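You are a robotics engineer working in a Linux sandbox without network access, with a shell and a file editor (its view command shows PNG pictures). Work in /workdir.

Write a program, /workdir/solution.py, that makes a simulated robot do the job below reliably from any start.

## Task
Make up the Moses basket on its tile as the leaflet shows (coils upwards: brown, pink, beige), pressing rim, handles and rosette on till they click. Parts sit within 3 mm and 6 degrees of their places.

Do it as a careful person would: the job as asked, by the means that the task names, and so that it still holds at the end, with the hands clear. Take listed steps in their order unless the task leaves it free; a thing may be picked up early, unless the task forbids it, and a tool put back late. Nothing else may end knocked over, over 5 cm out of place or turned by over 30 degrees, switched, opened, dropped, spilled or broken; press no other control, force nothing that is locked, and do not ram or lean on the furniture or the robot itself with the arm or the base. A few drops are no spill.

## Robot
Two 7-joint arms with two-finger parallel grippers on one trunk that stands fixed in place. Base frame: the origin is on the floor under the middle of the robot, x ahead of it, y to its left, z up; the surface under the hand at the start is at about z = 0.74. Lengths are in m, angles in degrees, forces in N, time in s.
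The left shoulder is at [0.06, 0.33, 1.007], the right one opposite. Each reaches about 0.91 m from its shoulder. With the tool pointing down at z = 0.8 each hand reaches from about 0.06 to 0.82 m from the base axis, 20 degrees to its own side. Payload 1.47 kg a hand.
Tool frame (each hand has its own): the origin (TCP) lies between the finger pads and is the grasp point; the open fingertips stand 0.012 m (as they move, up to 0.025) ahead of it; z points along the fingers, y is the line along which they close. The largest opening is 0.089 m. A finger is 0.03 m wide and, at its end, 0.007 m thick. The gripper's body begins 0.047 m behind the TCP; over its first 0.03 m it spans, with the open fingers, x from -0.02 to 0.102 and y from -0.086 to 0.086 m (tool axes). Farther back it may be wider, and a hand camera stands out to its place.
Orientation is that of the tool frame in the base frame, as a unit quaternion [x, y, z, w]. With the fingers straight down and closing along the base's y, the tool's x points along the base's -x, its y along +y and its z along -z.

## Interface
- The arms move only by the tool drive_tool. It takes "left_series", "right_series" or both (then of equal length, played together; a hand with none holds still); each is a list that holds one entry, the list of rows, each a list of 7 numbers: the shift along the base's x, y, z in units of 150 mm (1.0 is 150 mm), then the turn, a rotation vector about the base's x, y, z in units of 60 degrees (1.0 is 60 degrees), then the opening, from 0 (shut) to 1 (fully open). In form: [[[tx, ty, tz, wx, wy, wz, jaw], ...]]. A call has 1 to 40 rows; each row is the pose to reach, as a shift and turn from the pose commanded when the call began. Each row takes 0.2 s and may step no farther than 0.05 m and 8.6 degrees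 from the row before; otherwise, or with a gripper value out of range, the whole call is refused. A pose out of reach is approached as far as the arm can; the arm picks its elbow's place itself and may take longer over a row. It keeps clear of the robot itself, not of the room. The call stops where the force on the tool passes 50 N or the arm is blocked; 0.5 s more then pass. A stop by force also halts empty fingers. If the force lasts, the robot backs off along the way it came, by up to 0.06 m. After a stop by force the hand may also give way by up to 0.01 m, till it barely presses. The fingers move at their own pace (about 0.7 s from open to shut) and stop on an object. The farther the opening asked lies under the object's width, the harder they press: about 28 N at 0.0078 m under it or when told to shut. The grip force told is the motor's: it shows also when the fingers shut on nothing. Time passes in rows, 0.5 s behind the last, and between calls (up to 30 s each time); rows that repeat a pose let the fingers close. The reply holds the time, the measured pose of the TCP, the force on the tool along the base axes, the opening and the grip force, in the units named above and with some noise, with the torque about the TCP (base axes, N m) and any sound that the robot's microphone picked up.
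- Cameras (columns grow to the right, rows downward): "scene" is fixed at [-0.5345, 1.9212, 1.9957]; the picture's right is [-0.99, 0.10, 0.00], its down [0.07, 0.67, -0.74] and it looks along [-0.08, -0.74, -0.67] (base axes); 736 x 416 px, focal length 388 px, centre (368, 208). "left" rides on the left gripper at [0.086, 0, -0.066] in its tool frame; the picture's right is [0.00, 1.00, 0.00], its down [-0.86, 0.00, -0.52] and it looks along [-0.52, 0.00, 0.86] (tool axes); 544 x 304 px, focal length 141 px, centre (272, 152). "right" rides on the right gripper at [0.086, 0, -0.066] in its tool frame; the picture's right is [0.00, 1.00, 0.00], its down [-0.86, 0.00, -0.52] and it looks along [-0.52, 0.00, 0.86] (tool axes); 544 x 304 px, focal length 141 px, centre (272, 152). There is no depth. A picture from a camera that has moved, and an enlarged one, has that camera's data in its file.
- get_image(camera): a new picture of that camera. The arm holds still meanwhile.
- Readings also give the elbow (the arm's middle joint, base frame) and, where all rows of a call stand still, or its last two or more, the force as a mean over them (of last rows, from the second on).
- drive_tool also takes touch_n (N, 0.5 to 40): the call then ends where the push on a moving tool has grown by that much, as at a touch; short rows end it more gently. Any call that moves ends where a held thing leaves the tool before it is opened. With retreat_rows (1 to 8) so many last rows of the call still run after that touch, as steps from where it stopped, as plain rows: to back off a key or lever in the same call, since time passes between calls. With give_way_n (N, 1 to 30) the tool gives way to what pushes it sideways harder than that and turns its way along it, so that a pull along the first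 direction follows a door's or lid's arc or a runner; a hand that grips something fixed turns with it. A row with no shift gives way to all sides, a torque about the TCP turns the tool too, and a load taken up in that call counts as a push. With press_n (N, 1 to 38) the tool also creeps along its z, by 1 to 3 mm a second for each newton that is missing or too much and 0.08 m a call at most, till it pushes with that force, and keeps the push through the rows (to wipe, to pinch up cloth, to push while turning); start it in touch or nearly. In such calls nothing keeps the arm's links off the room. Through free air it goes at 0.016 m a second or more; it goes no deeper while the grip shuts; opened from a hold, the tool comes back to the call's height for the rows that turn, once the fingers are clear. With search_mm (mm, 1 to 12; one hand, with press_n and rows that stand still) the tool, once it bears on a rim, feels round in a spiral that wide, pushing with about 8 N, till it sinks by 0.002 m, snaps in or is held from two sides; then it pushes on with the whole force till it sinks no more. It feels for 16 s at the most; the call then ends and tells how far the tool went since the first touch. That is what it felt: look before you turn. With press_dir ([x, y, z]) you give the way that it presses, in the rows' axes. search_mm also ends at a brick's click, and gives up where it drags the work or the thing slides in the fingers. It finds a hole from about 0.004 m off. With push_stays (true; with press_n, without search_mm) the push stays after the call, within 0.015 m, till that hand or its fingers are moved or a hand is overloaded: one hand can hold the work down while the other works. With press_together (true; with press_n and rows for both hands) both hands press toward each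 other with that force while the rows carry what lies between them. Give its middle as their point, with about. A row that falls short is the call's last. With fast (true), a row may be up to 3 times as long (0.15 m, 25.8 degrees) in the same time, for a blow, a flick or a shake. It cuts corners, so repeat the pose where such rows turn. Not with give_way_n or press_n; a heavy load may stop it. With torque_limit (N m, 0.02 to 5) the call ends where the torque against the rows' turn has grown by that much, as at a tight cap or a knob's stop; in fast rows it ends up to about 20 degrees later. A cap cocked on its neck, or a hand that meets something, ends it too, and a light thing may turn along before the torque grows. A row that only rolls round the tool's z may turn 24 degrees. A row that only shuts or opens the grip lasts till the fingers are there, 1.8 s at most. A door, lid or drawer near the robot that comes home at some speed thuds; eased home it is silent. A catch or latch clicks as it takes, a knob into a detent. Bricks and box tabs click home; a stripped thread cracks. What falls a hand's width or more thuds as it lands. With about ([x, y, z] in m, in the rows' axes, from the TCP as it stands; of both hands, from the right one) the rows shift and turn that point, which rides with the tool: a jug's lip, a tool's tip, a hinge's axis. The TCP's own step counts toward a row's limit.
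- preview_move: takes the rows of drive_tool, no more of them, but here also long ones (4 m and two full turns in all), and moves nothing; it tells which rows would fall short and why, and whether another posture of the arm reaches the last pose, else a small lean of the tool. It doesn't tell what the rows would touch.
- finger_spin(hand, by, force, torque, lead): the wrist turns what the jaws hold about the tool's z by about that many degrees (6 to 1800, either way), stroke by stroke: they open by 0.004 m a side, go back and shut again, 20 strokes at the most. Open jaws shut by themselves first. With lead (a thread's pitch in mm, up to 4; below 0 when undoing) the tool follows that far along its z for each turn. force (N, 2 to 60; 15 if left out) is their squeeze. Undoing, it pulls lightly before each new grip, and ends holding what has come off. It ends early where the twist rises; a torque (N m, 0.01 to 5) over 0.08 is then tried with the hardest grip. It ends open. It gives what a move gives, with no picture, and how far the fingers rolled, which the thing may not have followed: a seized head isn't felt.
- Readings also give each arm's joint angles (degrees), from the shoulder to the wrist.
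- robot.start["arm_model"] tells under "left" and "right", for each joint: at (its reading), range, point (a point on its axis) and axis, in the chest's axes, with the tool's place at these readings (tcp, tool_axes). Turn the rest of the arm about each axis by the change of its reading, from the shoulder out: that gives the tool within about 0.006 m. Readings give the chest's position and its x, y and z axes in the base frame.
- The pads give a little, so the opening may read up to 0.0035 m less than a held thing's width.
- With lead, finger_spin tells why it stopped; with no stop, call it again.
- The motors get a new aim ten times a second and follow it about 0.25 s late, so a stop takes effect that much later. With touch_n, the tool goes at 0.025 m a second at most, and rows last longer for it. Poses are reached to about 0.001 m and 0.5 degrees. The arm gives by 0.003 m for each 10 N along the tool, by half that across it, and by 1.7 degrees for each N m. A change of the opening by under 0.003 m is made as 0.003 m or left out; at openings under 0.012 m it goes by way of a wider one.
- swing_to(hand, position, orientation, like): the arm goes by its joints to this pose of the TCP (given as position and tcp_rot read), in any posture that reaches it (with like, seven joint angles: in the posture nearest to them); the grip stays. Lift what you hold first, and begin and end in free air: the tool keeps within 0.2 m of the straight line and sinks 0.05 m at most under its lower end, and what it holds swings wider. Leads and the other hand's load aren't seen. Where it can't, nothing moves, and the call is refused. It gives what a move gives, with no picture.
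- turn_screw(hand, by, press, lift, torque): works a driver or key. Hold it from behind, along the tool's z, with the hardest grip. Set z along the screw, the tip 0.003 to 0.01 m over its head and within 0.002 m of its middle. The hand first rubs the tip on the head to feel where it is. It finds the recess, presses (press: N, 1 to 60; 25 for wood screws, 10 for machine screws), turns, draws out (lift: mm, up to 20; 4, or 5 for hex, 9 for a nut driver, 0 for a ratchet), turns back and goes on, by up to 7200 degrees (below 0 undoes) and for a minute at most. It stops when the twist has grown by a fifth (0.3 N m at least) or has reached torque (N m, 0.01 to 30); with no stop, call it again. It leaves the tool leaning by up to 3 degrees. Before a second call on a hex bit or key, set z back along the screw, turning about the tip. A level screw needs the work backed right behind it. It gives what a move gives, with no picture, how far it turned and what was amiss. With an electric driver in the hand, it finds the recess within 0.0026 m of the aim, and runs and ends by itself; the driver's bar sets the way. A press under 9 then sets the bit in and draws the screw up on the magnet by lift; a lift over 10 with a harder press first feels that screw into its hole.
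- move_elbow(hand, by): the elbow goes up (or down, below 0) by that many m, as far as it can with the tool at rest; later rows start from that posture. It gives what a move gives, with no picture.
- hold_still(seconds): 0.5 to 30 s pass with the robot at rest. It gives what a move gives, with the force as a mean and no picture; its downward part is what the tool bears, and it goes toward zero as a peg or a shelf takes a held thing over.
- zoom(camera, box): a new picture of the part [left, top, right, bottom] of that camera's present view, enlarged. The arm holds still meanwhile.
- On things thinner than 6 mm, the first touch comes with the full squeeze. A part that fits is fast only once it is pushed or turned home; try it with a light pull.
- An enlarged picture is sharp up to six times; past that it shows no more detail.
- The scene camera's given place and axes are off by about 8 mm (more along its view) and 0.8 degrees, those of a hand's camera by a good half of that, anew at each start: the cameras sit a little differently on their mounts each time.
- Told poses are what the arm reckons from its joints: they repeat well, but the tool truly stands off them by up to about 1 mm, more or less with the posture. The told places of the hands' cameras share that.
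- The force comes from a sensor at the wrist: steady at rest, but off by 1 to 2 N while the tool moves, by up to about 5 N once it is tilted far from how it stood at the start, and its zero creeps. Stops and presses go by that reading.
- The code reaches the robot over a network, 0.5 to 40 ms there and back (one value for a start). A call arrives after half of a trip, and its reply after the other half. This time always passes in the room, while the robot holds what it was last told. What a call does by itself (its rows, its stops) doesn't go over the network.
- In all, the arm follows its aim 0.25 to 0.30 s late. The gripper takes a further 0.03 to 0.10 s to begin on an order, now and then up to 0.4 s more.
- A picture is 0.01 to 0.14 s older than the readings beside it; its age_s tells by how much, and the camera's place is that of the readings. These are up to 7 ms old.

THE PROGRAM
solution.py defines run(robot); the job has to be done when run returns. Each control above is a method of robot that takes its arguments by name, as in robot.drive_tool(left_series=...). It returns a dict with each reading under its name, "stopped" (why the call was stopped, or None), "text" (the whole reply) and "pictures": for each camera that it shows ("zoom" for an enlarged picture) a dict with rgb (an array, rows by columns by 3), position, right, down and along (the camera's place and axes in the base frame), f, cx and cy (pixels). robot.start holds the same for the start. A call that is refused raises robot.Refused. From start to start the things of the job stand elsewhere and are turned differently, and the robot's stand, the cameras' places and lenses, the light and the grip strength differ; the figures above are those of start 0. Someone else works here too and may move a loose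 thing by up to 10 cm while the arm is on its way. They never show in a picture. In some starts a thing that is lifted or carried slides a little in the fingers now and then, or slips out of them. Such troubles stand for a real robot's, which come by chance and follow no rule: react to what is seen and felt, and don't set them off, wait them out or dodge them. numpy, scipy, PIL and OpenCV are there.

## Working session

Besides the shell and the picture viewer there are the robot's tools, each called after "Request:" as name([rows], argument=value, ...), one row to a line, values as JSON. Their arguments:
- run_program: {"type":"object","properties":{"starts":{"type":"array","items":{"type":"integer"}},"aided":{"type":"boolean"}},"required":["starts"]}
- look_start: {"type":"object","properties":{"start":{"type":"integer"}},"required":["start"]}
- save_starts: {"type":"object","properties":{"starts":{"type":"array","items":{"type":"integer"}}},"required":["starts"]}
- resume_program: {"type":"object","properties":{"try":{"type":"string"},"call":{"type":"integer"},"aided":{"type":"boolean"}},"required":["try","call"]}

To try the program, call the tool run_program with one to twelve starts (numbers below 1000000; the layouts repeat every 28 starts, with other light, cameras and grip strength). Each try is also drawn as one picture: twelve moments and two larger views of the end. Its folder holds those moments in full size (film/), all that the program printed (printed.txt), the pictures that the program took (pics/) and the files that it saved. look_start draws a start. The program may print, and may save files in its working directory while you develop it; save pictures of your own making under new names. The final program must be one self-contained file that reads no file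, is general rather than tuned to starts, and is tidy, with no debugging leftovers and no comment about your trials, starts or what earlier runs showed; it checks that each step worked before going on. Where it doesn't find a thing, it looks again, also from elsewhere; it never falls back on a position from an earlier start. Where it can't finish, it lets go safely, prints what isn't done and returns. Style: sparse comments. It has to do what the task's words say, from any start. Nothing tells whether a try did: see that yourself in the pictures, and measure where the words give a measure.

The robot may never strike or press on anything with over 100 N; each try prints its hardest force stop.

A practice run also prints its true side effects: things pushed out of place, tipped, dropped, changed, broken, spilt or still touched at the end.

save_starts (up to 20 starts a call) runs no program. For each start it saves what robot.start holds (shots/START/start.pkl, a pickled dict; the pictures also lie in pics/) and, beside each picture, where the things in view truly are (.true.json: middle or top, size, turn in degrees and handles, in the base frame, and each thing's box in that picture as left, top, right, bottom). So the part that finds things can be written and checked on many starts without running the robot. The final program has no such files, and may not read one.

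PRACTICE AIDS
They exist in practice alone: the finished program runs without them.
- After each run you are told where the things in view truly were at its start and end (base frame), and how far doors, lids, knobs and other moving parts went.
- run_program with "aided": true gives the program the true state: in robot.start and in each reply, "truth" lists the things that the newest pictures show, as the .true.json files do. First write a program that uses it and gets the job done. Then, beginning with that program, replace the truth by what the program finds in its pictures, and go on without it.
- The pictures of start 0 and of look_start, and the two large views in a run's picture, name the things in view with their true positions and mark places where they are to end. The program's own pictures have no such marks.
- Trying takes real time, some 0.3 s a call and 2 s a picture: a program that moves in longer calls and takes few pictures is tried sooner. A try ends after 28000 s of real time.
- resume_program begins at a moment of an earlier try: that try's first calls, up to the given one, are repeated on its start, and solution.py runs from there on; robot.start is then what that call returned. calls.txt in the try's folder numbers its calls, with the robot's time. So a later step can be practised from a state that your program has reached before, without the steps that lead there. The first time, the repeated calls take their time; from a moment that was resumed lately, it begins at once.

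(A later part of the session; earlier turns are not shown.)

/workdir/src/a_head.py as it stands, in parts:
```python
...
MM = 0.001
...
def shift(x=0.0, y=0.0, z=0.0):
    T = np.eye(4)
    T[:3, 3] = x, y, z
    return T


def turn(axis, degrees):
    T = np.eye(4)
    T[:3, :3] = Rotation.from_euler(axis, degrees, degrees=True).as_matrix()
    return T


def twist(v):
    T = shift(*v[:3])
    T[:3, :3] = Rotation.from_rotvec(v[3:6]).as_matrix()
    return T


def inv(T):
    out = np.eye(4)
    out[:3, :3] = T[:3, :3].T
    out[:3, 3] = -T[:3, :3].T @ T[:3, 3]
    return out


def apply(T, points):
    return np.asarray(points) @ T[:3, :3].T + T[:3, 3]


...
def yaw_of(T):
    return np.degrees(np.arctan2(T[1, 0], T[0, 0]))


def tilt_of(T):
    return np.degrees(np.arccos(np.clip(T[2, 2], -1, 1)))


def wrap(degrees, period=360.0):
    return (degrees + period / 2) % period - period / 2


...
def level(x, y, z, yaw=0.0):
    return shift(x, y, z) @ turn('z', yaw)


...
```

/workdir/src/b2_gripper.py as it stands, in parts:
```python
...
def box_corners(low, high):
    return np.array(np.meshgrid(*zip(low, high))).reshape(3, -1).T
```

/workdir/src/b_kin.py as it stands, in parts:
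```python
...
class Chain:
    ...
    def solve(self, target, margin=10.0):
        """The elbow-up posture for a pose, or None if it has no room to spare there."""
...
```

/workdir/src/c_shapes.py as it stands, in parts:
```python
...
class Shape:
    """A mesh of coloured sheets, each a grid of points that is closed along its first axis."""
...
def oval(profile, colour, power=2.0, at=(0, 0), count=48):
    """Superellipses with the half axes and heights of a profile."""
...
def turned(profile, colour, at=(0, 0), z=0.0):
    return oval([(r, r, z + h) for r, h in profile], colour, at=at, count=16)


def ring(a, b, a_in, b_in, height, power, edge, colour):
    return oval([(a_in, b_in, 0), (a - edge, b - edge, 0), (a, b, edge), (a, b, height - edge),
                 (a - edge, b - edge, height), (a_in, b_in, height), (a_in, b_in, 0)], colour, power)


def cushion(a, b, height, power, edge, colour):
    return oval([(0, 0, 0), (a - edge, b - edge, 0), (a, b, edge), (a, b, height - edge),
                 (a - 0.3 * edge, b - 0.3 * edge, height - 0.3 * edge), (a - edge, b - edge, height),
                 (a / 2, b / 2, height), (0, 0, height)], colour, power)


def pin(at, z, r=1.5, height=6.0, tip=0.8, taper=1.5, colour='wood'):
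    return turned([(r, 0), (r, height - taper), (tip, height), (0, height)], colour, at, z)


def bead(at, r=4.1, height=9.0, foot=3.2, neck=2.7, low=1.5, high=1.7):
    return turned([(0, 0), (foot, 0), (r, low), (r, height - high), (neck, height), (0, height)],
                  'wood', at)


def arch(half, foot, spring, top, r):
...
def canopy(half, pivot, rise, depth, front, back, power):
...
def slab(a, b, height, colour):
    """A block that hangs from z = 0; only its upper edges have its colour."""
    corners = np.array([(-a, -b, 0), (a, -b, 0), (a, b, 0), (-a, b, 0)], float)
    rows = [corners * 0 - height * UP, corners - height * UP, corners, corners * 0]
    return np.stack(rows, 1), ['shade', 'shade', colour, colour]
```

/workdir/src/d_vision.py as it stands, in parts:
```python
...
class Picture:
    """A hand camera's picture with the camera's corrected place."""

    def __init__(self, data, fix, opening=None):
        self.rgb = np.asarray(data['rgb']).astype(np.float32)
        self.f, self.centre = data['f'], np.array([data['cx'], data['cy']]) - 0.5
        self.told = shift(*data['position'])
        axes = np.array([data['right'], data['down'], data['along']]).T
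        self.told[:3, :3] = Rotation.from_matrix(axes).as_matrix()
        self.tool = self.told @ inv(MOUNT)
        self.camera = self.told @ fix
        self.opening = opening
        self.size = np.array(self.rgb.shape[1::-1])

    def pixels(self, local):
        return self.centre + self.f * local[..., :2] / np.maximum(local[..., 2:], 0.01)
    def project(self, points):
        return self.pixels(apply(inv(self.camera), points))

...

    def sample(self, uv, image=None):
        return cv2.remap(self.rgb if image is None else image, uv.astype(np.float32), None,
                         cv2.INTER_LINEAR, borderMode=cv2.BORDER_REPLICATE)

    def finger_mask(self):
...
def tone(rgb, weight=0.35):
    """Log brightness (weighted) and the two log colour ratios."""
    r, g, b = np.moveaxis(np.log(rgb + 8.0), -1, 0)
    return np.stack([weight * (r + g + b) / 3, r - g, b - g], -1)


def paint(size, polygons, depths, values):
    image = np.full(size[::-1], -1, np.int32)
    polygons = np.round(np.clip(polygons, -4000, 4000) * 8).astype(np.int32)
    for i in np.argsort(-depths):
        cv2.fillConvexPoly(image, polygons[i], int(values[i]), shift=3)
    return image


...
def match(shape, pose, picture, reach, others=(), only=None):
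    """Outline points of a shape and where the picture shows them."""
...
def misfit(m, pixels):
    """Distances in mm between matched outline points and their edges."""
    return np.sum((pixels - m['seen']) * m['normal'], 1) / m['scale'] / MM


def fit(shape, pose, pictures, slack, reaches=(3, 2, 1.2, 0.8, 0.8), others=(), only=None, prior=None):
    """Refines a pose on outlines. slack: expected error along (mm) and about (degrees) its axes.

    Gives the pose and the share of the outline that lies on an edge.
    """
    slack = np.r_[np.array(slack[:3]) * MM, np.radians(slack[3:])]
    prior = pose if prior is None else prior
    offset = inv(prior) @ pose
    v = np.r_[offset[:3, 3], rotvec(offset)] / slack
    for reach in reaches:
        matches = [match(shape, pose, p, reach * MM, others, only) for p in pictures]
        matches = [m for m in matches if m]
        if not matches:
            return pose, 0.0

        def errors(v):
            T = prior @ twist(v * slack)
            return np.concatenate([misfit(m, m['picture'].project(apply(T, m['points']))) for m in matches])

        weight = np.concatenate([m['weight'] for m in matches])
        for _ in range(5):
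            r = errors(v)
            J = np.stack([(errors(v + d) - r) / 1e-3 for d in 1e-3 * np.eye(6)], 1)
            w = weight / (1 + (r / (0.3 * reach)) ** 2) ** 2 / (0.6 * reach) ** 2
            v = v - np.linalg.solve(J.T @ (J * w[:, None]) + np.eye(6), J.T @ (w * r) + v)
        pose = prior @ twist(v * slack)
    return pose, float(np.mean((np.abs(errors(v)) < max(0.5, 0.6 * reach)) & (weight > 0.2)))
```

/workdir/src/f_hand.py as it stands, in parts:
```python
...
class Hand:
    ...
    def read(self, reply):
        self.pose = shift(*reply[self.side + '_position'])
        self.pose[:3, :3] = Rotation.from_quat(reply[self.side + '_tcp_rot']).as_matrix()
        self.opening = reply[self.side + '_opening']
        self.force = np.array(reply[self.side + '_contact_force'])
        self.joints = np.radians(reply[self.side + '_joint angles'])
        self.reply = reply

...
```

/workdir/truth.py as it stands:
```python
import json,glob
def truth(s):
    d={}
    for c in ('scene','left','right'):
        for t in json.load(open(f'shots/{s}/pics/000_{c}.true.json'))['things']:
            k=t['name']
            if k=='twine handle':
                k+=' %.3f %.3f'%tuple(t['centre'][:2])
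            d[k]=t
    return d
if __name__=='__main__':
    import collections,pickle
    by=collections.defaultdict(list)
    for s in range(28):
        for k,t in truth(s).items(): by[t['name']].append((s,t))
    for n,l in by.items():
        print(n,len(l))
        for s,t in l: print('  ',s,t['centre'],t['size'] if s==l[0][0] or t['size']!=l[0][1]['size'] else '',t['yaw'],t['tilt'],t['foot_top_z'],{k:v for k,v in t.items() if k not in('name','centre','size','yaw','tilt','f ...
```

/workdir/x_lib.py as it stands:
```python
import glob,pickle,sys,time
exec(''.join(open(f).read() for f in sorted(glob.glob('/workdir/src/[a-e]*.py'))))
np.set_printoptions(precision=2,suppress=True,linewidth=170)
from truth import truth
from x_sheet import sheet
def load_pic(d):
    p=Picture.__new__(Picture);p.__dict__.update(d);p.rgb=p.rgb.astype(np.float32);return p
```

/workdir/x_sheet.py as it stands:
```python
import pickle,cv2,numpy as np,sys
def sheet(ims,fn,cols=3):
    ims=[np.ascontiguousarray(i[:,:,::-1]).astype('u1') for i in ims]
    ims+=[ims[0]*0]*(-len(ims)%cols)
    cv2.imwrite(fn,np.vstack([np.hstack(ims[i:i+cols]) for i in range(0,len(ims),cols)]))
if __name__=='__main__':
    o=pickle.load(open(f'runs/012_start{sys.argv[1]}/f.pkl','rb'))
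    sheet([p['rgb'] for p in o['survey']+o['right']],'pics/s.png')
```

View /workdir/pics/t.png

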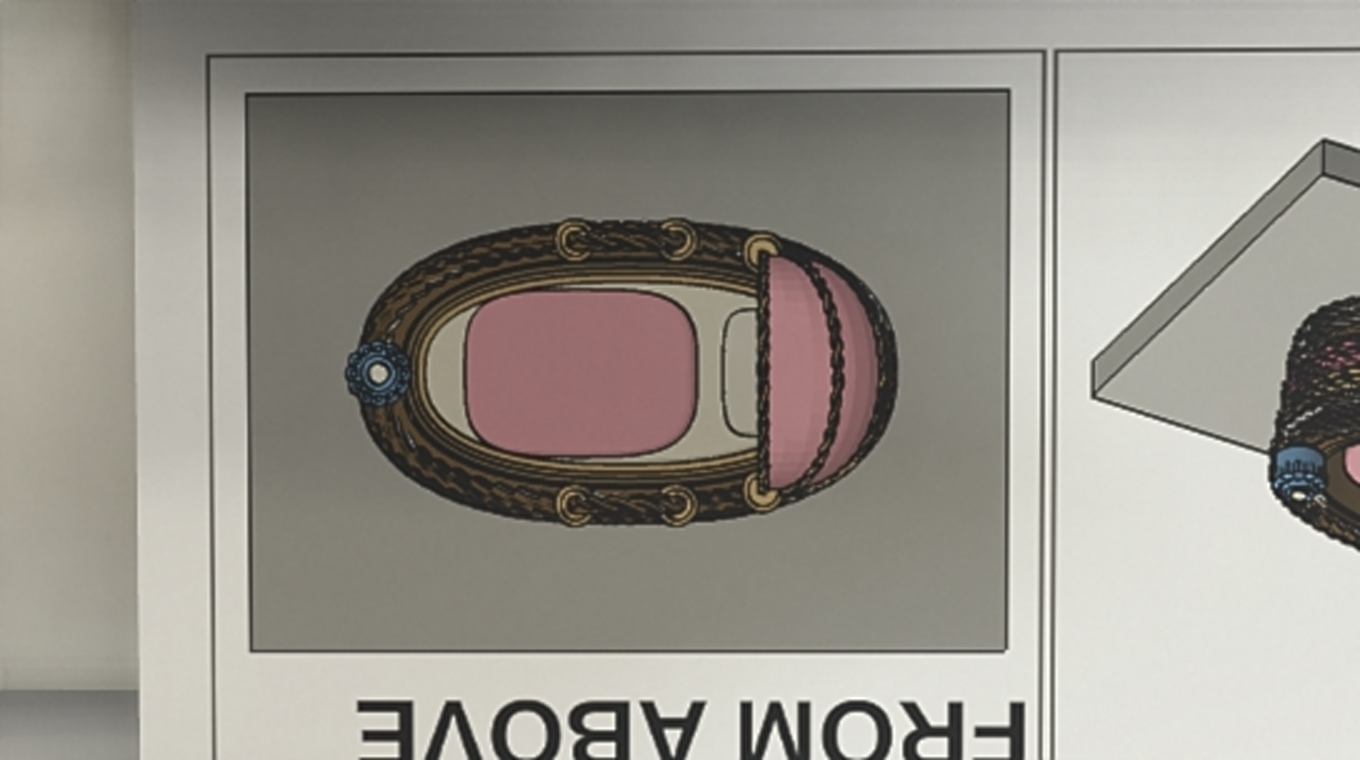

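```bash
cd /workdir && cat > src/e_parts.py <<'E'
# ---------------------------------------------------------------- the kit, as on the leaflet

class Part:
    """seat: its place on the tile (x points to the foot end); period: the turn that leaves it alike."""

    def __init__(self, name, shape, colour, seat, period=180, lying=np.eye(4), click=False):
        self.name, self.shape, self.colour, self.period, self.click = name, shape, colour, period, click
        self.seat = shift(*np.array(seat) * MM)
        self.lying = lying @ shift(*-shape.middle)
        self.pose = None
        self.placed = False


RIM_TOP = 37.0
RIM_PINS = [(x, side * y) for x, y in ((-27.0, 23.4), (-10.0, 26.05), (10.0, 26.05)) for side in (1, -1)]
RIM_PINS.append((49.3, 0.0))

TILE = Shape(slab(75, 55, 10, 'marble'), *[pin((x, 0), 0, 2.0, 5.0, 1.2, 1.5, 'brass') for x in (-22, 22)])
BOARD = Shape(slab(390, 160, 9, 'green'))
LINING = Shape(oval([(0, 0, 0), (46.4, 24.3, 0), (47.4, 25.3, 1), (47.4, 25.3, 4.5), (46.4, 24.3, 5.5),
                     (44, 22, 5.5), (44, 22, 21), (44, 22, 37), (42.6, 20.6, 39.3), (41.2, 19.2, 39.3),
                     (41, 19, 21), (41, 19, 5), (0, 0, 5)], 'brown', 2.4))
RIM = Shape(ring(53.07, 29.66, 44.8, 22.8, 7.2, 2.4, 0.3, 'brown'), *[pin(at, 7.2) for at in RIM_PINS])
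HOOD = Shape(bead((0, 23.35)), bead((0, -23.35)), canopy(23.64, 9.06, 23.12, 24.57, 0.87, -12.31, 2.07))
HANDLE = Shape(bead((10, 0)), bead((-10, 0)), arch(9.85, 9.0, 14.63, 25.78, 1.79))
ROSETTE = Shape(turned([(0, 0), (6, 0), (6, 6), (6.1, 9), (4, 10.2), (2, 11.3), (0, 11.5)], 'blue'))


def coil(a, b, colour):
    return Shape(ring(a, b, 44.8, 22.8, 8.1, 2.4, 0.3, colour))


def kit():
    return [
        Part('lining', LINING, 'brown', (0, 0, 0)),
        Part('brown coil', coil(48.87, 26.81, 'brown'), 'brown', (0, 0, 5.5)),
        Part('pink coil', coil(50.2, 27.72, 'pink'), 'pink', (0, 0, 13.6)),
        Part('beige coil', coil(51.36, 28.53, 'beige'), 'beige', (0, 0, 21.7)),
        Part('rim', RIM, 'brown', (0, 0, RIM_TOP - 7.2), 360, click=True),
        Part('mattress', Shape(cushion(40, 18, 18.6, 2.44, 2.2, 'white')), 'white', (0, 0, 5)),
        Part('quilt', Shape(cushion(22.85, 16.38, 8.7, 3.68, 2, 'gingham')), 'gingham', (9.3, 0, 23.6)),
        Part('pillow', Shape(cushion(7.92, 12.3, 10, 3.9, 2.5, 'white')), 'white', (-26.7, 0, 23.6)),
        Part('hood', HOOD, 'gingham', (-27, 0, RIM_TOP), 360, turn('y', -4)),
        Part('first handle', HANDLE, 'twine', (0, 26.05, RIM_TOP), 180, turn('x', 97), True),
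        Part('second handle', HANDLE, 'twine', (0, -26.05, RIM_TOP), 180, turn('x', 97), True),
        Part('rosette', ROSETTE, 'blue', (49.3, 0, RIM_TOP), 0, click=True)]


class Bench:
    """The table, the board and the tile that the parts lie on."""

    def __init__(self, tile, board):
        self.tile, self.board = tile, board
        self.table = board[2, 3] + BOARD.low[2]

    def height(self, points):
        z = np.full(points.shape[:-1], self.table)
        for shape, pose in ((BOARD, self.board), (TILE, self.tile)):
            z[(np.abs(apply(inv(pose), points)[..., :2]) < shape.high[:2]).all(-1)] = pose[2, 3]
        return z

    def rest(self, part, xy, yaw):
        """How a part lies there: flat, or leaning on an edge."""
        T = turn('z', yaw) @ part.lying
        points, at = apply(T, part.shape.points[::3]), np.r_[xy, 0.0]
        leans = np.eye(3)[None]
        if np.ptp(self.height(points + at)) > 0:
            axes = np.vstack([self.board[:3, :2].T, -self.board[:3, :2].T])
            leans = Rotation.from_rotvec(np.radians(np.arange(0, 42, 1.5))[:, None, None].__mul__(axes)
                                         .reshape(-1, 3)).as_matrix()
        points = points @ leans.transpose(0, 2, 1) + at
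        heights = (self.height(points) - points[..., 2]).max(1)
        best = np.argmin(heights)
        pose = shift(*xy, heights[best])
        pose[:3, :3] = leans[best]
        return pose @ T


# ---------------------------------------------------------------- finding parts by colour and silhouette

def ramp(values, low, high):
    return np.clip((values - low) / (high - low), 0, 1)


def evidence(picture, colour):
    """How much each pixel looks like a colour, from 0 to 1."""
    light, red, blue = np.moveaxis(tone(cv2.GaussianBlur(picture.rgb, (0, 0), 1.0), 1.0), -1, 0)
    pink = ramp(red + 0.55 * blue, 0.07, 0.15)
    green = ramp(-red, 0.0, 0.1)
    warmth = red - blue + 0.3 * (np.log(140) - light)
    warm = ramp(warmth, 0.22, 0.38) * (1 - pink) * (1 - green)
    return {'green': green * ramp(-blue, 0.03, 0.09),
            'blue': ramp(blue - red, 0.04, 0.14) * ramp(blue, -0.08, -0.02),
            'pink': ramp(red + 0.55 * blue, 0.1, 0.3),
            'gingham': pink,
            'white': (1 - green) * (1 - pink) * (1 - ramp(warmth, 0.3, 0.45)),
            'beige': warm * (1 - 0.5 * ramp(warmth, 0.6, 0.8)),
            'brown': warm * ramp(warmth, 0.25, 0.6),
            'twine': warm}[colour].astype(np.float32) * (1 - picture.finger_mask())


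def on_plane(picture, points, z):
    """Where the rays to some points meet a level plane."""
    eye = picture.camera[:3, 3]
    return eye[:2] + (points[:, :2] - eye[:2]) * (eye[2] - z) / (eye[2] - points[:, 2:])


def plan_view(picture, image, centre, half, z, cell):
    """An image as a map of a level plane, indexed [x, y], and the place of its first cell."""
    x, y = (c + cell * np.arange(-int(h / cell), int(h / cell) + 1) for c, h in zip(centre, half))
    uv = picture.project(np.stack(np.broadcast_arrays(x[:, None], y[None], z), -1))
    return picture.sample(uv, image) * picture.inside(uv).astype(np.float32), np.array([x[0], y[0]])


def stencil(xy, cell):
    """Weights that compare a silhouette with a band round it, and the place of their first cell."""
    corner = xy.min(0) - 6 * cell
    cells = np.round((xy - corner) / cell).astype(int)
    inside = np.zeros(cells.max(0) + 7, np.uint8)
    inside[cells[:, 0], cells[:, 1]] = 1
    away = cv2.distanceTransform(1 - inside, cv2.DIST_L2, 3) * cell
    band = (away > 1.1 * MM) & (away < 5 * MM)
    return (inside / inside.sum() - band / band.sum()).astype(np.float32), corner


def yaws_of(part, step):
    period = 360 if part.shape is HANDLE else 180 if part.shape is RIM else part.period
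    return np.arange(0, max(period, 1), step)


def middle_of(part, pose):
    return apply(pose, part.shape.middle)


def spot(part, picture, bench, centre, half, count=3):
    """The likeliest poses of a part in an area of a picture, as (score, pose), best first."""
    image, shape = evidence(picture, part.colour), part.shape
    z = bench.board[2, 3] + apply(part.lying, shape.points)[:, 2].max()
    cell = (2 if shape.radius > 0.03 else 1.5) * MM
    view, corner = plan_view(picture, image, centre, np.add(half, shape.radius + 0.015), z, cell)
    scores, yaws = [], yaws_of(part, 15)
    for yaw in yaws:
        weights, start = stencil(apply(turn('z', yaw) @ part.lying, shape.cloud)[:, :2], cell)
        anchor = np.round(-start / cell).astype(int)[::-1]
        scores.append(cv2.filter2D(view, -1, weights, anchor=anchor.tolist(), borderType=cv2.BORDER_CONSTANT))
    best = np.max(scores, 0)
    peaks = np.argwhere((best == ndimage.maximum_filter(best, int(0.8 * shape.radius / cell))) & (best > 0.2))
    found = []
    for i, j in sorted(peaks, key=lambda at: -best[at[0], at[1]])[:count]:
        xy = corner + cell * np.array([i, j])
        view, first = plan_view(picture, image, xy, (shape.radius + 0.06,) * 2, z, MM)

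        def slide(xy, yaw, reach):
            weights, start = stencil(on_plane(picture, apply(bench.rest(part, xy, yaw), shape.cloud), z), MM)
            low = np.round((start - first) / MM).astype(int) - reach
            window = view[max(low[0], 0):, max(low[1], 0):][:weights.shape[0] + 2 * reach,
                                                            :weights.shape[1] + 2 * reach]
            if min(low) < 0 or window.shape != tuple(np.add(weights.shape, 2 * reach)):
                return 0.0, xy, yaw
            _, score, _, at = cv2.minMaxLoc(cv2.matchTemplate(window, weights, cv2.TM_CCORR))
            return score, xy + first + (low + at[::-1]) * MM - start, yaw

        score, at, yaw = max((slide(xy, yaw, 14) for yaw in yaws), key=lambda r: r[0])
        for step in (6, 2):
            score, at, yaw = max((slide(at, yaw + d, 5) for d in (0, -step, step)), key=lambda r: r[0])
        found.append((score, bench.rest(part, at, yaw)))
    return sorted(found, key=lambda r: -r[0])


E
sed -i 's/np.radians(np.arange(0, 42, 1.5))\[:, None, None\].__mul__(axes)/np.outer(np.radians(np.arange(0, 42, 1.5)), axes)/' src/e_parts.py
cat > t_det.py <<'E'
from x_lib import *
fixes=pickle.load(open('fixes.pkl','rb'))
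N={'lining':'hessian lining','brown coil':'brown twine coil','pink coil':'pink twine coil','beige coil':'beige twine coil','rim':'pinned rim','mattress':'oval mattress','quilt':'gingham quilt','pillow':'tiny pillow','hood':'gingham hood','first handle':'twine handle','rosette':'ribbon rosette'}
for s in map(int,sys.argv[1:]):
    o=pickle.load(open(f'runs/012_start{s}/f.pkl','rb'));tr=truth(s);c=tr['small marble tile']['centre']
    pics=[load_pic(d) for d in o['survey']]
    for p in pics:p.camera=p.told@fixes[s,p.side]
    bench=Bench(level(c[0],c[1],.7593,-90),level(c[0]+.085,c[1],.7493,-90));t=time.time()
    for part in kit():
        if part.name not in N:continue
        res=[]
        for p in pics:
            mid=on_plane(p,apply(p.camera,[[(272-p.centre[0])/p.f*.1,(152-p.centre[1])/p.f*.1,.1]]),.75)[0]
            res+=spot(part,p,bench,mid,(.16,.3))
        res.sort(key=lambda r:-r[0]);keep=[]
        for sc,T in res:
            if all(np.linalg.norm(middle_of(part,T)-middle_of(part,U))>.02 for _,U in keep):keep.append((sc,T))
        def who(T):
            m=middle_of(part,T);d,k=min((np.linalg.norm(m[:2]-v['centre'][:2]),k) for k,v in tr.items())
            if d>.02:return '?(%.2f %.2f)'%tuple(m[:2])
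            if k.startswith(N[part.name]):return 'OK %.0fmm %.0fdeg tilt %.0f/%d'%(d*1000,wrap(yaw_of(T)-tr[k]['yaw'],180),tilt_of(T),tr[k]['tilt'])
            return k[:10]
        print(s,'%-13s'%part.name,' | '.join('%.2f %s'%(sc,who(T)) for sc,T in keep[:4]))
    print('%.1fs'%(time.time()-t))
E
python t_det.py 6 8 12 14 > /tmp/a & python t_det.py 17 22 23 25 >/tmp/b; wait; cat /tmp/a /tmp/b
```

```text
6 lining        0.72 OK 0mm 1deg tilt 8/8 | 0.33 brown twin | 0.19 ?(0.26 -0.18) | 0.15 ?(0.27 -0.47)
6 brown coil    0.80 OK 2mm -1deg tilt 6/7 | 0.65 pinned rim | 0.51 beige twin | 0.35 hessian li
6 pink coil     0.85 OK 1mm 0deg tilt 0/0
6 beige coil    0.86 OK 2mm 0deg tilt 0/0 | 0.65 pinned rim | 0.33 brown twin
6 rim           0.82 OK 1mm 0deg tilt 0/0 | 0.57 brown twin | 0.47 beige twin | 0.23 hessian li
6 mattress      0.78 brown twin | 0.45 OK 2mm 1deg tilt 0/0 | 0.41 ?(0.62 0.07) | 0.41 ?(0.27 -0.71)
6 quilt         0.92 OK 1mm 0deg tilt 0/0 | 0.43 gingham ho | 0.22 ?(0.78 0.22) | 0.21 ?(0.25 -0.04)
6 pillow        0.73 ?(0.47 -0.20) | 0.67 OK 1mm -1deg tilt 0/0 | 0.67 ?(0.53 -0.38) | 0.66 ?(0.61 0.18)
6 hood          0.86 gingham qu | 0.59 OK 2mm -1deg tilt 11/4 | 0.59 ?(0.78 0.22) | 0.35 ?(0.73 0.27)
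6 first handle  0.79 OK 1mm 5deg tilt 97/97 | 0.71 OK 1mm 3deg tilt 97/97 | 0.42 gingham ho | 0.42 ?(0.53 -0.18)
6 rosette       0.93 ?(0.75 0.38) | 0.37 ?(0.55 0.10) | 0.33 ?(0.59 0.10)
9.7s
8 lining        0.96 OK 2mm -1deg tilt 0/0 | 0.41 ?(0.30 0.52) | 0.39 ?(0.38 0.52) | 0.36 pinned rim
8 brown coil    0.80 OK 2mm 1deg tilt 8/7 | 0.66 beige twin | 0.65 pinned rim | 0.32 hessian li
8 pink coil     0.86 OK 2mm 0deg tilt 0/0
8 beige coil    0.93 OK 1mm 0deg tilt 0/0 | 0.48 pinned rim | 0.41 brown twin | 0.29 ?(0.37 0.53)
8 rim           0.87 OK 3mm -1deg tilt 0/0 | 0.71 beige twin | 0.52 brown twin | 0.48 hessian li
8 mattress      0.82 brown twin | 0.66 OK 3mm -6deg tilt 0/0 | 0.42 ?(0.27 -0.35) | 0.41 small marb
8 quilt         0.89 OK 2mm 0deg tilt 0/0 | 0.41 gingham ho | 0.37 ?(0.67 0.03) | 0.21 ?(0.68 -0.04)
8 pillow        0.96 OK 3mm -2deg tilt 0/0 | 0.68 ?(0.53 0.22) | 0.60 ?(0.81 0.01) | 0.54 ?(0.51 -0.42)
8 hood          0.67 gingham qu | 0.56 ?(0.68 0.03) | 0.54 OK 4mm -13deg tilt 4/4 | 0.36 ?(0.68 -0.04)
8 first handle  0.60 OK 2mm -3deg tilt 97/97 | 0.53 OK 3mm 11deg tilt 97/97 | 0.43 gingham ho | 0.41 ?(0.52 -0.37)
8 rosette       0.84 ?(0.68 0.11) | 0.57 ?(0.81 0.51) | 0.56 ?(0.54 0.51) | 0.26 ?(0.43 0.54)
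9.8s
12 lining        0.55 ?(0.52 0.21) | 0.54 OK 5mm 2deg tilt 0/0 | 0.40 pinned rim | 0.18 ?(0.56 0.18)
12 brown coil    0.77 OK 2mm 1deg tilt 9/9 | 0.65 pinned rim | 0.64 beige twin
12 pink coil     0.93 OK 1mm 0deg tilt 0/0
12 beige coil    0.85 OK 1mm 0deg tilt 0/0 | 0.47 pinned rim | 0.29 brown twin
12 rim           0.93 OK 2mm -1deg tilt 0/0 | 0.83 beige twin | 0.51 brown twin
12 mattress      0.97 OK 2mm 0deg tilt 0/0 | 0.86 brown twin | 0.44 ?(0.56 -0.71) | 0.43 ?(0.39 -0.69)
12 quilt         0.91 OK 2mm 1deg tilt 0/0 | 0.72 gingham ho | 0.27 ?(0.68 0.16) | 0.23 ?(0.67 0.23)
12 pillow        0.91 OK 1mm 5deg tilt 0/0 | 0.64 ?(0.54 -0.37) | 0.52 ?(0.79 0.17) | 0.48 ?(0.56 -0.05)
12 hood          0.75 OK 3mm -13deg tilt 4/4 | 0.74 gingham qu | 0.61 ?(0.68 0.16) | 0.39 ?(0.68 0.23)
12 first handle  0.84 OK 2mm 2deg tilt 97/97 | 0.74 OK 1mm -1deg tilt 57/55 | 0.50 hessian li | 0.40 ?(0.77 -0.31)
12 rosette       0.79 ?(0.71 0.33)
9.8s
14 lining        0.92 OK 1mm -1deg tilt 0/0 | 0.21 brown twin
14 brown coil    0.62 pinned rim | 0.62 OK 1mm 1deg tilt 0/0 | 0.55 beige twin | 0.38 hessian li
14 pink coil     0.89 OK 1mm 0deg tilt 0/0
14 beige coil    0.92 OK 1mm 0deg tilt 0/0 | 0.54 pinned rim | 0.37 brown twin
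14 rim           0.88 OK 2mm 1deg tilt 0/0 | 0.58 beige twin | 0.45 brown twin | 0.33 hessian li
14 mattress      0.97 OK 1mm 1deg tilt 0/0 | 0.58 ?(0.51 0.01) | 0.55 ?(0.51 -0.07) | 0.51 ?(0.57 -0.09)
14 quilt         0.93 OK 2mm 1deg tilt 0/0 | 0.56 gingham ho | 0.26 ?(0.62 0.18) | 0.25 ?(0.63 0.11)
14 pillow        0.96 OK 1mm -2deg tilt 0/0 | 0.72 ?(0.80 0.15) | 0.71 ?(0.81 -0.30) | 0.71 ?(0.80 -0.21)
14 hood          0.83 gingham qu | 0.74 ?(0.63 0.18) | 0.70 OK 3mm -10deg tilt 4/4 | 0.65 ?(0.63 0.11)
14 first handle  0.79 OK 1mm -6deg tilt 132/126 | 0.75 OK 0mm -1deg tilt 97/97 | 0.44 ?(0.54 -0.29) | 0.41 gingham ho
14 rosette       0.82 ?(0.68 0.29)
9.4s
17 lining        0.76 OK 5mm -3deg tilt 0/0 | 0.30 ?(0.54 0.11) | 0.30 ?(0.55 0.09) | 0.29 brown twin
17 brown coil    0.82 OK 1mm 2deg tilt 6/7 | 0.65 pinned rim | 0.61 beige twin | 0.32 hessian li
17 pink coil     0.90 OK 1mm 0deg tilt 0/0
17 beige coil    0.90 OK 1mm 0deg tilt 0/0 | 0.54 pinned rim | 0.45 brown twin
17 rim           0.90 OK 1mm 0deg tilt 0/0 | 0.65 beige twin | 0.56 brown twin | 0.27 hessian li
17 mattress      0.97 OK 1mm 0deg tilt 0/0 | 0.81 brown twin | 0.52 ?(0.80 0.09) | 0.52 ?(0.57 0.02)
17 quilt         0.91 OK 1mm 1deg tilt 0/0 | 0.36 gingham ho | 0.25 ?(0.63 0.18) | 0.25 ?(0.62 0.11)
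17 pillow        0.94 OK 2mm -1deg tilt 0/0 | 0.74 ?(0.80 0.14) | 0.71 ?(0.80 -0.22) | 0.65 ?(0.81 -0.31)
17 hood          0.84 gingham qu | 0.66 ?(0.63 0.11) | 0.53 OK 3mm -14deg tilt 4/4 | 0.41 ?(0.61 0.16)
17 first handle  0.66 OK 0mm 1deg tilt 97/97 | 0.51 OK 1mm -9deg tilt 97/97 | 0.47 ?(0.48 -0.32) | 0.39 gingham ho
17 rosette       0.67 ?(0.63 0.34)
10.3s
22 lining        0.84 OK 1mm 1deg tilt 0/0
22 brown coil    0.71 OK 1mm -1deg tilt 0/0 | 0.61 beige twin | 0.58 pinned rim | 0.51 hessian li
22 pink coil     0.82 OK 1mm 0deg tilt 0/0
22 beige coil    0.90 OK 1mm 1deg tilt 0/0 | 0.51 pinned rim | 0.47 brown twin | 0.20 ?(0.56 -0.37)
22 rim           0.87 OK 2mm -1deg tilt 0/0 | 0.59 beige twin | 0.45 brown twin | 0.36 hessian li
22 mattress      0.88 OK 2mm 0deg tilt 0/0 | 0.66 brown twin | 0.55 ?(0.57 0.03) | 0.54 ?(0.44 0.05)
22 quilt         0.87 OK 1mm -3deg tilt 0/0 | 0.47 gingham ho | 0.26 ?(0.63 0.13) | 0.22 ?(0.61 0.19)
22 pillow        0.77 ?(0.81 -0.22) | 0.71 OK 1mm 3deg tilt 0/0 | 0.70 ?(0.80 0.06) | 0.68 ?(0.81 0.14)
22 hood          0.61 gingham qu | 0.55 ?(0.64 0.13) | 0.49 OK 4mm -23deg tilt 4/4 | 0.38 ?(0.61 0.19)
22 first handle  0.77 OK 2mm 0deg tilt 97/97 | 0.58 OK 2mm 3deg tilt 97/97 | 0.40 ?(0.43 -0.22) | 0.37 gingham ho
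22 rosette       0.88 ?(0.65 0.31)
8.7s
23 lining        0.87 OK 1mm -3deg tilt 0/0 | 0.29 brown twin | 0.28 brown twin | 0.20 ?(0.32 0.54)
23 brown coil    0.84 OK 1mm -0deg tilt 8/7 | 0.59 pinned rim | 0.56 beige twin | 0.45 hessian li
23 pink coil     0.87 OK 3mm 0deg tilt 0/0
23 beige coil    0.87 OK 0mm 0deg tilt 0/0 | 0.52 pinned rim | 0.46 brown twin | 0.24 hessian li
23 rim           0.89 OK 2mm -1deg tilt 0/0 | 0.58 brown twin | 0.56 beige twin | 0.42 hessian li
23 mattress      0.93 OK 2mm 0deg tilt 0/0 | 0.78 brown twin | 0.67 ?(0.57 -0.19) | 0.51 ?(0.52 -0.09)
23 quilt         0.90 OK 2mm 3deg tilt 0/0 | 0.59 gingham ho | 0.28 ?(0.66 0.05) | 0.26 ?(0.59 0.06)
23 pillow        0.96 OK 2mm 1deg tilt 0/0 | 0.71 ?(0.81 0.15) | 0.69 ?(0.81 -0.21) | 0.61 ?(0.81 -0.31)
23 hood          0.85 gingham qu | 0.61 OK 4mm -16deg tilt 4/4 | 0.54 ?(0.60 0.05) | 0.49 ?(0.66 0.05)
23 first handle  0.79 OK 1mm -2deg tilt 97/97 | 0.56 OK 3mm 2deg tilt 97/97 | 0.49 ?(0.49 -0.30) | 0.44 ?(0.27 0.56)
23 rosette       0.84 ?(0.65 0.24) | 0.43 ?(0.54 0.57) | 0.41 ?(0.61 0.55) | 0.29 ?(0.38 0.55)
9.4s
25 lining        0.71 OK 4mm -1deg tilt 0/0 | 0.38 OK 19mm 15deg tilt 0/0 | 0.32 ?(0.31 0.55) | 0.29 brown twin
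25 brown coil    0.85 OK 1mm -1deg tilt 0/0 | 0.71 beige twin | 0.57 pinned rim | 0.21 hessian li
25 pink coil     0.88 OK 2mm -1deg tilt 0/0
25 beige coil    0.82 OK 1mm 0deg tilt 0/0 | 0.38 brown twin | 0.37 pinned rim
25 rim           0.94 OK 0mm 0deg tilt 0/0 | 0.83 beige twin | 0.59 brown twin | 0.22 hessian li
25 mattress      0.96 OK 1mm -2deg tilt 0/0 | 0.56 ?(0.80 0.08) | 0.49 ?(0.80 -0.25) | 0.49 ?(0.80 -0.28)
25 quilt         0.90 OK 0mm 0deg tilt 0/0 | 0.62 gingham ho | 0.27 ?(0.58 0.04) | 0.26 ?(0.58 0.11)
25 pillow        0.97 OK 1mm 0deg tilt 0/0 | 0.66 ?(0.80 -0.31) | 0.66 ?(0.80 -0.21) | 0.66 ?(0.80 0.15)
25 hood          0.75 OK 2mm -11deg tilt 4/4 | 0.69 ?(0.58 0.11) | 0.65 gingham qu | 0.62 ?(0.59 0.05)
25 first handle  0.83 OK 0mm 1deg tilt 97/97 | 0.76 OK 1mm -5deg tilt 99/84 | 0.47 ?(0.48 -0.43) | 0.41 brown twin
25 rosette       0.83 ?(0.71 0.20) | 0.52 ?(0.38 0.56) | 0.41 ?(0.53 0.58) | 0.35 ?(0.64 0.56)
9.3s
```

```bash
cd /workdir && python - <<'E'
s=open('src/e_parts.py').read()
a=s.index('class Bench');b=s.index('    def rest')
s=s[:a]+'''class Bench:
    """The table, the board and the tile that the parts lie on."""

    def __init__(self, board, tile=None):
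        self.board, self.tile = board, tile
        self.table = board[2, 3] + BOARD.low[2]

    def height(self, points):
        z = np.full(points.shape[:-1], self.table)
        for shape, pose in ((BOARD, self.board), (TILE, self.tile)):
            if pose is not None:
                z[(np.abs(apply(inv(pose), points)[..., :2]) < shape.high[:2]).all(-1)] = pose[2, 3]
        return z

    def before_leaflet(self, points):
        """How far points are in front of the leaflet, which leans back behind the board."""
        local = apply(inv(self.board), points)
        return BOARD.high[1] + 0.012 + 0.6 * np.maximum(local[..., 2], 0) - local[..., 1]

'''+s[b:]
s=s.replace("points, at = apply(T, part.shape.points[::3]), np.r_[xy, 0.0]","points, at = apply(T, part.shape.points[::1 + len(part.shape.points) // 300]), np.r_[xy, 0.0]")
s=s.replace("'hood', HOOD, 'gingham'","'hood', HOOD, 'ribbed'")
a=s.index('def evidence');b=s.index('def on_plane')
s=s[:a]+'''def evidence(picture, colour):
    """How much each pixel looks like a colour, and how little like the ground round such a part."""
    shade = tone(cv2.GaussianBlur(picture.rgb, (0, 0), 1.0), 1.0) - picture.cast
    light, red, blue = np.moveaxis(shade, -1, 0)
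    pink = ramp(red + 0.55 * blue, 0.07, 0.15)
    green = ramp(-red, 0.02, 0.11)
    warmth = red - blue + 0.3 * (np.log(140) - light)
    warm = ramp(warmth, 0.22, 0.38) * (1 - pink) * (1 - green)
    like = {'green': green * ramp(-blue, 0.03, 0.09),
            'blue': ramp(blue - red, 0.04, 0.14) * ramp(blue, -0.08, -0.02),
            'pink': ramp(red + 0.55 * blue, 0.1, 0.3),
            'gingham': pink,
            'ribbed': np.minimum(pink + 0.8 * warm, 1),
            'white': (1 - green) * (1 - pink) * (1 - ramp(warmth, 0.3, 0.45)),
            'beige': warm * (1 - 0.5 * ramp(warmth, 0.6, 0.8)),
            'brown': warm * ramp(warmth, 0.25, 0.6),
            'twine': warm}[colour]
    both = np.stack([like, 1 - green if colour == 'white' else like], -1)
    return np.where(picture.finger_mask()[..., None], UNSEEN, both).astype(np.float32)


'''+s[b:]
a=s.index('def plan_view')
s=s[:a]+'''def plan_view(picture, image, centre, half, z, cell):
    """Evidence as maps of a level plane, indexed [x, y], and the place of their first cell."""
    x, y = (c + cell * np.arange(-int(h / cell), int(h / cell) + 1) for c, h in zip(centre, half))
    uv = picture.project(np.stack(np.broadcast_arrays(x[:, None], y[None], z), -1))
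    maps = np.where(picture.inside(uv)[..., None], picture.sample(uv, image), UNSEEN)
    return maps.astype(np.float32), np.array([x[0], y[0]])


def stencil(xy, cell):
    """Weights for a silhouette and, negative, for a band round it, and the place of their first cell."""
    corner = xy.min(0) - 6 * cell
    cells = np.round((xy - corner) / cell).astype(int)
    inside = np.zeros(cells.max(0) + 7, np.uint8)
    inside[cells[:, 0], cells[:, 1]] = 1
    away = cv2.distanceTransform(1 - inside, cv2.DIST_L2, 3) * cell
    band = (away > 1.1 * MM) & (away < 5 * MM)
    return np.stack([inside / inside.sum(), band / -band.sum()], -1).astype(np.float32), corner


def middle_of(part, pose):
    return apply(pose, part.shape.middle)


def spot(part, picture, bench, count=3):
    """The likeliest poses of a part in a picture, as (score, pose), best first."""
    image, shape = evidence(picture, part.colour), part.shape
    z = bench.board[2, 3] + apply(part.lying, shape.points)[:, 2].max()
    low, high = picture.ground(z)
    cell = (2 if shape.radius > 0.03 else 1.5) * MM
    maps, corner = plan_view(picture, image, (low + high) / 2, (high - low) / 2 + shape.radius + 0.015, z, cell)
    yaws = np.arange(0, {HANDLE: 360, RIM: 180, ROSETTE: 1}.get(shape, part.period), 15)
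    best = np.zeros(maps.shape[:2], np.float32)
    for yaw in yaws:
        weights, start = stencil(apply(turn('z', yaw) @ part.lying, shape.cloud)[:, :2], cell)
        scores = cv2.matchTemplate(maps, weights, cv2.TM_CCORR)
        i, j = np.round(-start / cell).astype(int)
        window = best[i:i + scores.shape[0], j:j + scores.shape[1]]
        np.maximum(window, scores, out=window)
    peaks = np.argwhere((best == ndimage.maximum_filter(best, int(0.8 * shape.radius / cell))) & (best > 0.2))
    peaks = corner + cell * peaks[np.argsort(-best[peaks[:, 0], peaks[:, 1]])]
    found = []
    for xy in peaks[bench.holds(peaks)][:count]:
        maps, first = plan_view(picture, image, xy, (shape.radius + 0.07,) * 2, z, MM)

        def slide(xy, yaw, reach):
            weights, start = stencil(on_plane(picture, apply(bench.rest(part, xy, yaw), shape.cloud), z), MM)
            low = np.round((start - first) / MM).astype(int) - reach
            high = low + weights.shape[:2] + 2 * reach
            if min(low) < 0 or (high > maps.shape[:2]).any():
                return 0.0, xy, yaw
            scores = cv2.matchTemplate(maps[low[0]:high[0], low[1]:high[1]], weights, cv2.TM_CCORR)
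            _, score, _, at = cv2.minMaxLoc(scores)
            return score, xy + first + (low + at[::-1]) * MM - start, yaw

        score, at, yaw = max((slide(xy, yaw, 14) for yaw in yaws), key=lambda r: r[0])
        for step in (6, 2):
            score, at, yaw = max((slide(at, yaw + d, 5) for d in (0, -step, step)), key=lambda r: r[0])
        found.append((score, bench.rest(part, at, yaw)))
    return sorted(found, key=lambda r: -r[0])


def footprint(shape, pose):
    return cv2.convexHull((apply(pose, shape.points)[:, :2] / MM).astype(np.float32))


def overlap(one, two):
    return cv2.intersectConvexConvex(one, two)[0] > 0.25 * min(cv2.contourArea(one), cv2.contourArea(two))


def sort_out(parts, pictures, bench, taken):
    """Gives each part the pose that explains the pictures best, no two on the same spot."""
    seen, choices = {}, [(0.0, [], list(taken))]
    for part in parts:
        if part.shape not in seen:
            found = sorted((r for p in pictures for r in spot(part, p, bench)), key=lambda r: -r[0])
            seen[part.shape] = [(score, T, footprint(part.shape, T)) for score, T in found[:10] if score > 0.3]
        grown = [(total, poses + [None], spots) for total, poses, spots in choices]
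        grown += [(total + score, poses + [T], spots + [area])
                  for total, poses, spots in choices for score, T, area in seen[part.shape]
                  if not any(overlap(area, other) for other in spots)]
        choices = sorted(grown, key=lambda c: -c[0])[:150]
    return choices[0][1]


def find_board(pictures, z):
    """The pose of the green board, its y axis pointing away from the robot."""
    cell, green = 3 * MM, 0.0
    for picture in pictures:
        maps, corner = plan_view(picture, evidence(picture, 'green'), (0.6, 0.0), (0.4, 0.8), z, cell)
        green = np.maximum(green, maps[..., 0])
    labels, count = ndimage.label(ndimage.binary_opening(green > 0.6, iterations=2))
    if count:
        cells = np.argwhere(labels == 1 + np.argmax(np.bincount(labels.ravel())[1:]))
        centre, size, angle = cv2.minAreaRect(cells.astype(np.float32))
        if np.allclose(np.sort(size)[::-1] * cell, 2 * BOARD.high[:2], atol=0.04):
            return level(*(corner + cell * np.array(centre)), z, wrap(angle + 90 * (size[0] > size[1]), 180) - 90)
    return None


def calibrate(pictures, tile, z_slack):
    """Finds how a camera sits on its mount, and the tile's pose, from views of the tile."""
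    slack = np.r_[[6 * MM] * 3, np.radians([0.7] * 3), 0.02, 0.02, z_slack, np.radians([0.03, 0.03, 5])]

    def place(v):
        for picture in pictures:
            picture.camera = picture.told @ twist(v[:6] * slack[:6])
        return tile @ twist(v[6:] * slack[6:])

    v, quality = np.zeros(12), 0.0
    for reach in (14, 8, 4, 2, 1.2, 0.8, 0.8):
        only = ('marble', 'brass') if reach < 3 else ('marble',)
        matches = [match(TILE, place(v), p, reach * MM, only=only) for p in pictures]
        v, quality = adjust(v, place, [m for m in matches if m], reach, 2.0)
    return twist(v[:6] * slack[:6]), place(v), quality


'''
s=s.replace('''    def rest(self, part''','''    def holds(self, xy):
        """Which places are on or near the board, where parts may lie."""
        local = apply(inv(self.board), np.c_[xy, np.zeros(len(xy))])
        return (np.abs(local[:, 0]) < BOARD.high[0] + 0.15) & (np.abs(local[:, 1] + 0.12) < BOARD.high[1] + 0.12)

    def rest(self, part''')
s=s.replace("def ramp(","UNSEEN = (0.25, 0.4)\n\n\ndef ramp(")
open('src/e_parts.py','w').write(s)

s=open('src/d_vision.py').read()
s=s.replace("def __init__(self, data, fix, opening=None):","def __init__(self, data, fix, opening, cast):")
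s=s.replace('''        self.size = np.array(self.rgb.shape[1::-1])
''','''        self.size = np.array(self.rgb.shape[1::-1])
        self.cast = colour_cast(self.rgb, cast)
''')
s=s.replace('''    def sample(self''','''    def ground(self, z):
        """The corners of the box on a level plane that the picture covers."""
        uv = box_corners((0, 0, 1), (*self.size, 1))[:, :2]
        rays = np.c_[(uv - self.centre) / self.f, np.ones(len(uv))] @ self.camera[:3, :3].T
        ways = rays[:, :2] / np.maximum(-rays[:, 2:], 0.1) * (self.camera[2, 3] - z)
        xy = self.camera[:2, 3] + np.clip(ways, -0.4, 0.4)
        return xy.min(0), xy.max(0)

    def sample(self''')
s=s.replace('''def paint(''','''def colour_cast(rgb, otherwise):
    """How the light and the camera tint a picture, judged by the green board."""
    shades = tone(cv2.blur(rgb, (5, 5))[::4, ::4], 0.0).reshape(-1, 3)
    green = shades[(shades[:, 1] < -0.09) & (shades[:, 2] < -0.06)]
    return np.median(green, 0) - (0, -0.19, -0.17) if len(green) > 0.08 * len(shades) else otherwise


def paint(''')
a=s.index('def fit(')
s=s[:a]+'''def adjust(v, place, matches, reach, noise):
    """Robust steps on the unknowns v, each expected within about 1 of 0; place(v) is the shape's pose.

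    Gives v and the share of the outline that then lies on an edge.
    """
    if not matches:
        return v, 0.0

    def errors(v):
        T = place(v)
        return np.concatenate([misfit(m, m['picture'].project(apply(T, m['points']))) for m in matches])

    weight = np.concatenate([m['weight'] for m in matches])
    for _ in range(5):
        r = errors(v)
        J = np.stack([(errors(v + d) - r) / 1e-3 for d in 1e-3 * np.eye(len(v))], 1)
        w = weight / (1 + (r / (0.35 * reach)) ** 2) ** 2 / (noise * reach) ** 2
        v = v - np.linalg.solve(J.T @ (J * w[:, None]) + np.eye(len(v)), J.T @ (w * r) + v)
    return v, float(np.mean((np.abs(errors(v)) < max(0.5, 0.6 * reach)) & (weight > 0.2)))


def fit(shape, pose, pictures, slack, reaches=(3, 2, 1.2, 0.8, 0.8), others=(), only=None):
    """Refines a pose on outlines. slack: its expected error along (mm) and about (degrees) the base's axes."""
    slack = np.r_[np.array(slack[:3]) * MM, np.radians(slack[3:])]
    middle = shift(*apply(pose, shape.middle))

    def place(v):
        return middle @ twist(v * slack) @ inv(middle) @ pose

    v, quality = np.zeros(6), 0.0
    for reach in reaches:
        matches = [match(shape, place(v), p, reach * MM, others, only) for p in pictures]
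        v, quality = adjust(v, place, [m for m in matches if m], reach, 0.6)
    return place(v), quality


'''
open('src/d_vision.py','w').write(s)
E
cat >> x_lib.py <<'E'
def load_pic(d,cast=np.zeros(3)):
    p=Picture.__new__(Picture);p.__dict__.update(d);p.rgb=p.rgb.astype(np.float32)
    if 'cast' not in d:p.cast=colour_cast(p.rgb,cast)
    return p
N={'lining':'hessian lining','brown coil':'brown twine coil','pink coil':'pink twine coil','beige coil':'beige twine coil','rim':'pinned rim','mattress':'oval mattress','quilt':'gingham quilt','pillow':'tiny pillow','hood':'gingham hood','first handle':'twine handle','second handle':'twine handle','rosette':'ribbon rosette'}
E
cat > t_det.py <<'E'
from x_lib import *
fixes=pickle.load(open('fixes.pkl','rb'))
for s in map(int,sys.argv[1:]):
    o=pickle.load(open(f'runs/012_start{s}/f.pkl','rb'));tr=truth(s);c=tr['small marble tile']['centre']
    pics=[load_pic(d) for d in o['survey']];t=time.time()
    board=find_board(pics,.749);tp=Part('tile',TILE,'white',(0,0,0))
    sc,tile=max((r for p in pics for r in spot(tp,p,Bench(board),1)),key=lambda r:r[0])
    print(s,'board',(board[:2,3]-c[:2])*1000,yaw_of(board),'tile %.2f'%sc,(tile[:3,3]-c)*1000,yaw_of(tile))
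    for p in pics:p.camera=p.told@fixes[s,p.side]
    board,q=fit(BOARD,board,pics,(10,10,.1,.01,.01,2),(10,6,3,2),only=('green',))
    fix,tile,q2=calibrate([load_pic(d) for d in o['right']],tile,.5*MM)
    print('  board',(board[:2,3]-tile[:2,3])*1000,'%.2f q %.2f'%(yaw_of(board),q),'tile',tile[:3,3]*1000,'%.2f'%q2)
    bench=Bench(board,tile);parts=kit()
    poses=sort_out(parts,pics,bench,[])
    out=[]
    for part,T in zip(parts,poses):
        if T is None:out.append(part.name+' NONE');continue
        m=middle_of(part,T);d,k=min((np.linalg.norm(m[:2]-v['centre'][:2]),k) for k,v in tr.items())
        if d<.02 and k.startswith(N[part.name]):out.append('%s %.0f/%.0f'%(part.name[:5],d*1000,wrap(yaw_of(T)-tr[k]['yaw'],360 if part.name=='hood' else 180)))
        else:out.append('%s ??(%.2f %.2f)'%(part.name,*m[:2]))
    print('  ',' | '.join(out),'%.1fs'%(time.time()-t))
E
python t_det.py 6 8 12 14 > /tmp/a & python t_det.py 17 22 23 25 >/tmp/b; wait; cat /tmp/a /tmp/b
```

```text
6 board [70.5  1. ] -89.99999999999999 tile 0.81 [2.84 3.43 3.  ] 89.99999999999999
  board [71.5   0.04] -89.98 q 0.94 tile [599.    19.65 758.99] 0.99
   linin 2/1 | brown 2/-1 | pink  1/0 | beige 1/0 | rim 0/0 | mattr 1/1 | quilt 1/0 | pillo 1/3 | hood 2/-5 | first 1/-1 | secon 0/5 | rosette ??(0.75 0.38) 14.9s
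8 board [72.  -1.5] -89.99999999999999 tile 0.95 [ 1.61 -0.28  3.  ] 89.99999999999999
  board [71.64 -0.44] -90.04 q 0.81 tile [ 600.36 -181.53  758.89] 0.97
   linin 2/-1 | brown 2/-1 | pink  2/0 | beige 2/0 | rim 3/1 | mattr 1/-2 | quilt 2/2 | pillo 3/2 | hood 3/4 | first 3/-1 | secon 3/11 | rosette ??(0.68 0.11) 16.8s
12 board [69.  1.] -89.99999999999999 tile 0.91 [-0.5  -1.46  3.  ] 89.99999999999999
  board [68.7  -0.04] -90.11 q 0.94 tile [600.31  19.22 758.9 ] 0.99
   linin 6/0 | brown 1/-1 | pink  1/0 | beige 1/0 | rim 2/-1 | mattr 2/0 | quilt 1/1 | pillo 1/1 | hood 1/6 | first 2/2 | secon 2/12 | rosette ??(0.71 0.33) 17.7s
14 board [89.  -1.5] -89.99999999999999 tile 0.55 [ 5.55 -1.31  3.  ] 89.99999999999999
  board [90.78 -2.32] -90.97 q 0.15 tile [550.81 -29.9  759.09] 0.98
   linin 1/-1 | brown 2/1 | pink  1/0 | beige 2/0 | rim 2/1 | mattr 1/-1 | quilt 1/-1 | pillo 2/2 | hood 3/1 | first 0/-1 | secon 2/1 | rosette ??(0.68 0.29) 17.7s
17 board [87.5 -0. ] -89.99999999999999 tile 0.48 [0.76 8.77 3.  ] 88.0
  board [85.45 -0.71] -89.81 q 0.84 tile [550.09 -28.73 758.82] 0.99
   linin 6/-5 | brown 1/2 | pink  1/0 | beige 1/0 | rim 2/0 | mattr 0/0 | quilt 2/1 | pillo 2/-1 | hood 1/1 | first 0/1 | secon 2/-9 | rosette ??(0.63 0.34) 16.9s
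22 board [88.23  4.68] -90.46961975097658 tile 0.54 [0.01 9.87 3.  ] 89.99999999999999
  board [84.83  0.07] -90.02 q 0.87 tile [550.66 -29.15 759.27] 0.99
   linin 2/1 | brown 1/1 | pink  1/0 | beige 1/1 | rim 2/-1 | mattr 1/0 | quilt 1/-1 | pillo 2/3 | hood 1/1 | first 2/-2 | secon 2/3 | rosette ??(0.65 0.31) 16.0s
23 board [87.5 -0.5] -89.99999999999999 tile 0.52 [ 2.01 -0.17  3.  ] 88.0
  board [85.49 -0.42] -90.01 q 1.00 tile [ 551.   -130.38  759.15] 0.99
   linin 1/-1 | brown 2/-0 | pink  1/0 | beige 0/0 | rim 2/1 | mattr 1/0 | quilt 2/3 | pillo 3/2 | hood 2/-1 | first 1/-0 | secon 3/6 | rosette ??(0.65 0.24) 19.2s
25 board [86.  -0.5] -89.99999999999999 tile 0.58 [4.87 1.76 3.  ] 92.0
  board [85.83 -0.55] -89.94 q 0.88 tile [ 549.35 -129.45  759.05] 0.96
   linin 1/-1 | brown 1/-1 | pink  2/-1 | beige 1/0 | rim 0/0 | mattr 1/0 | quilt 1/0 | pillo 1/-6 | hood 1/1 | first 1/1 | secon 1/-6 | rosette ??(0.71 0.20) 18.5s
```

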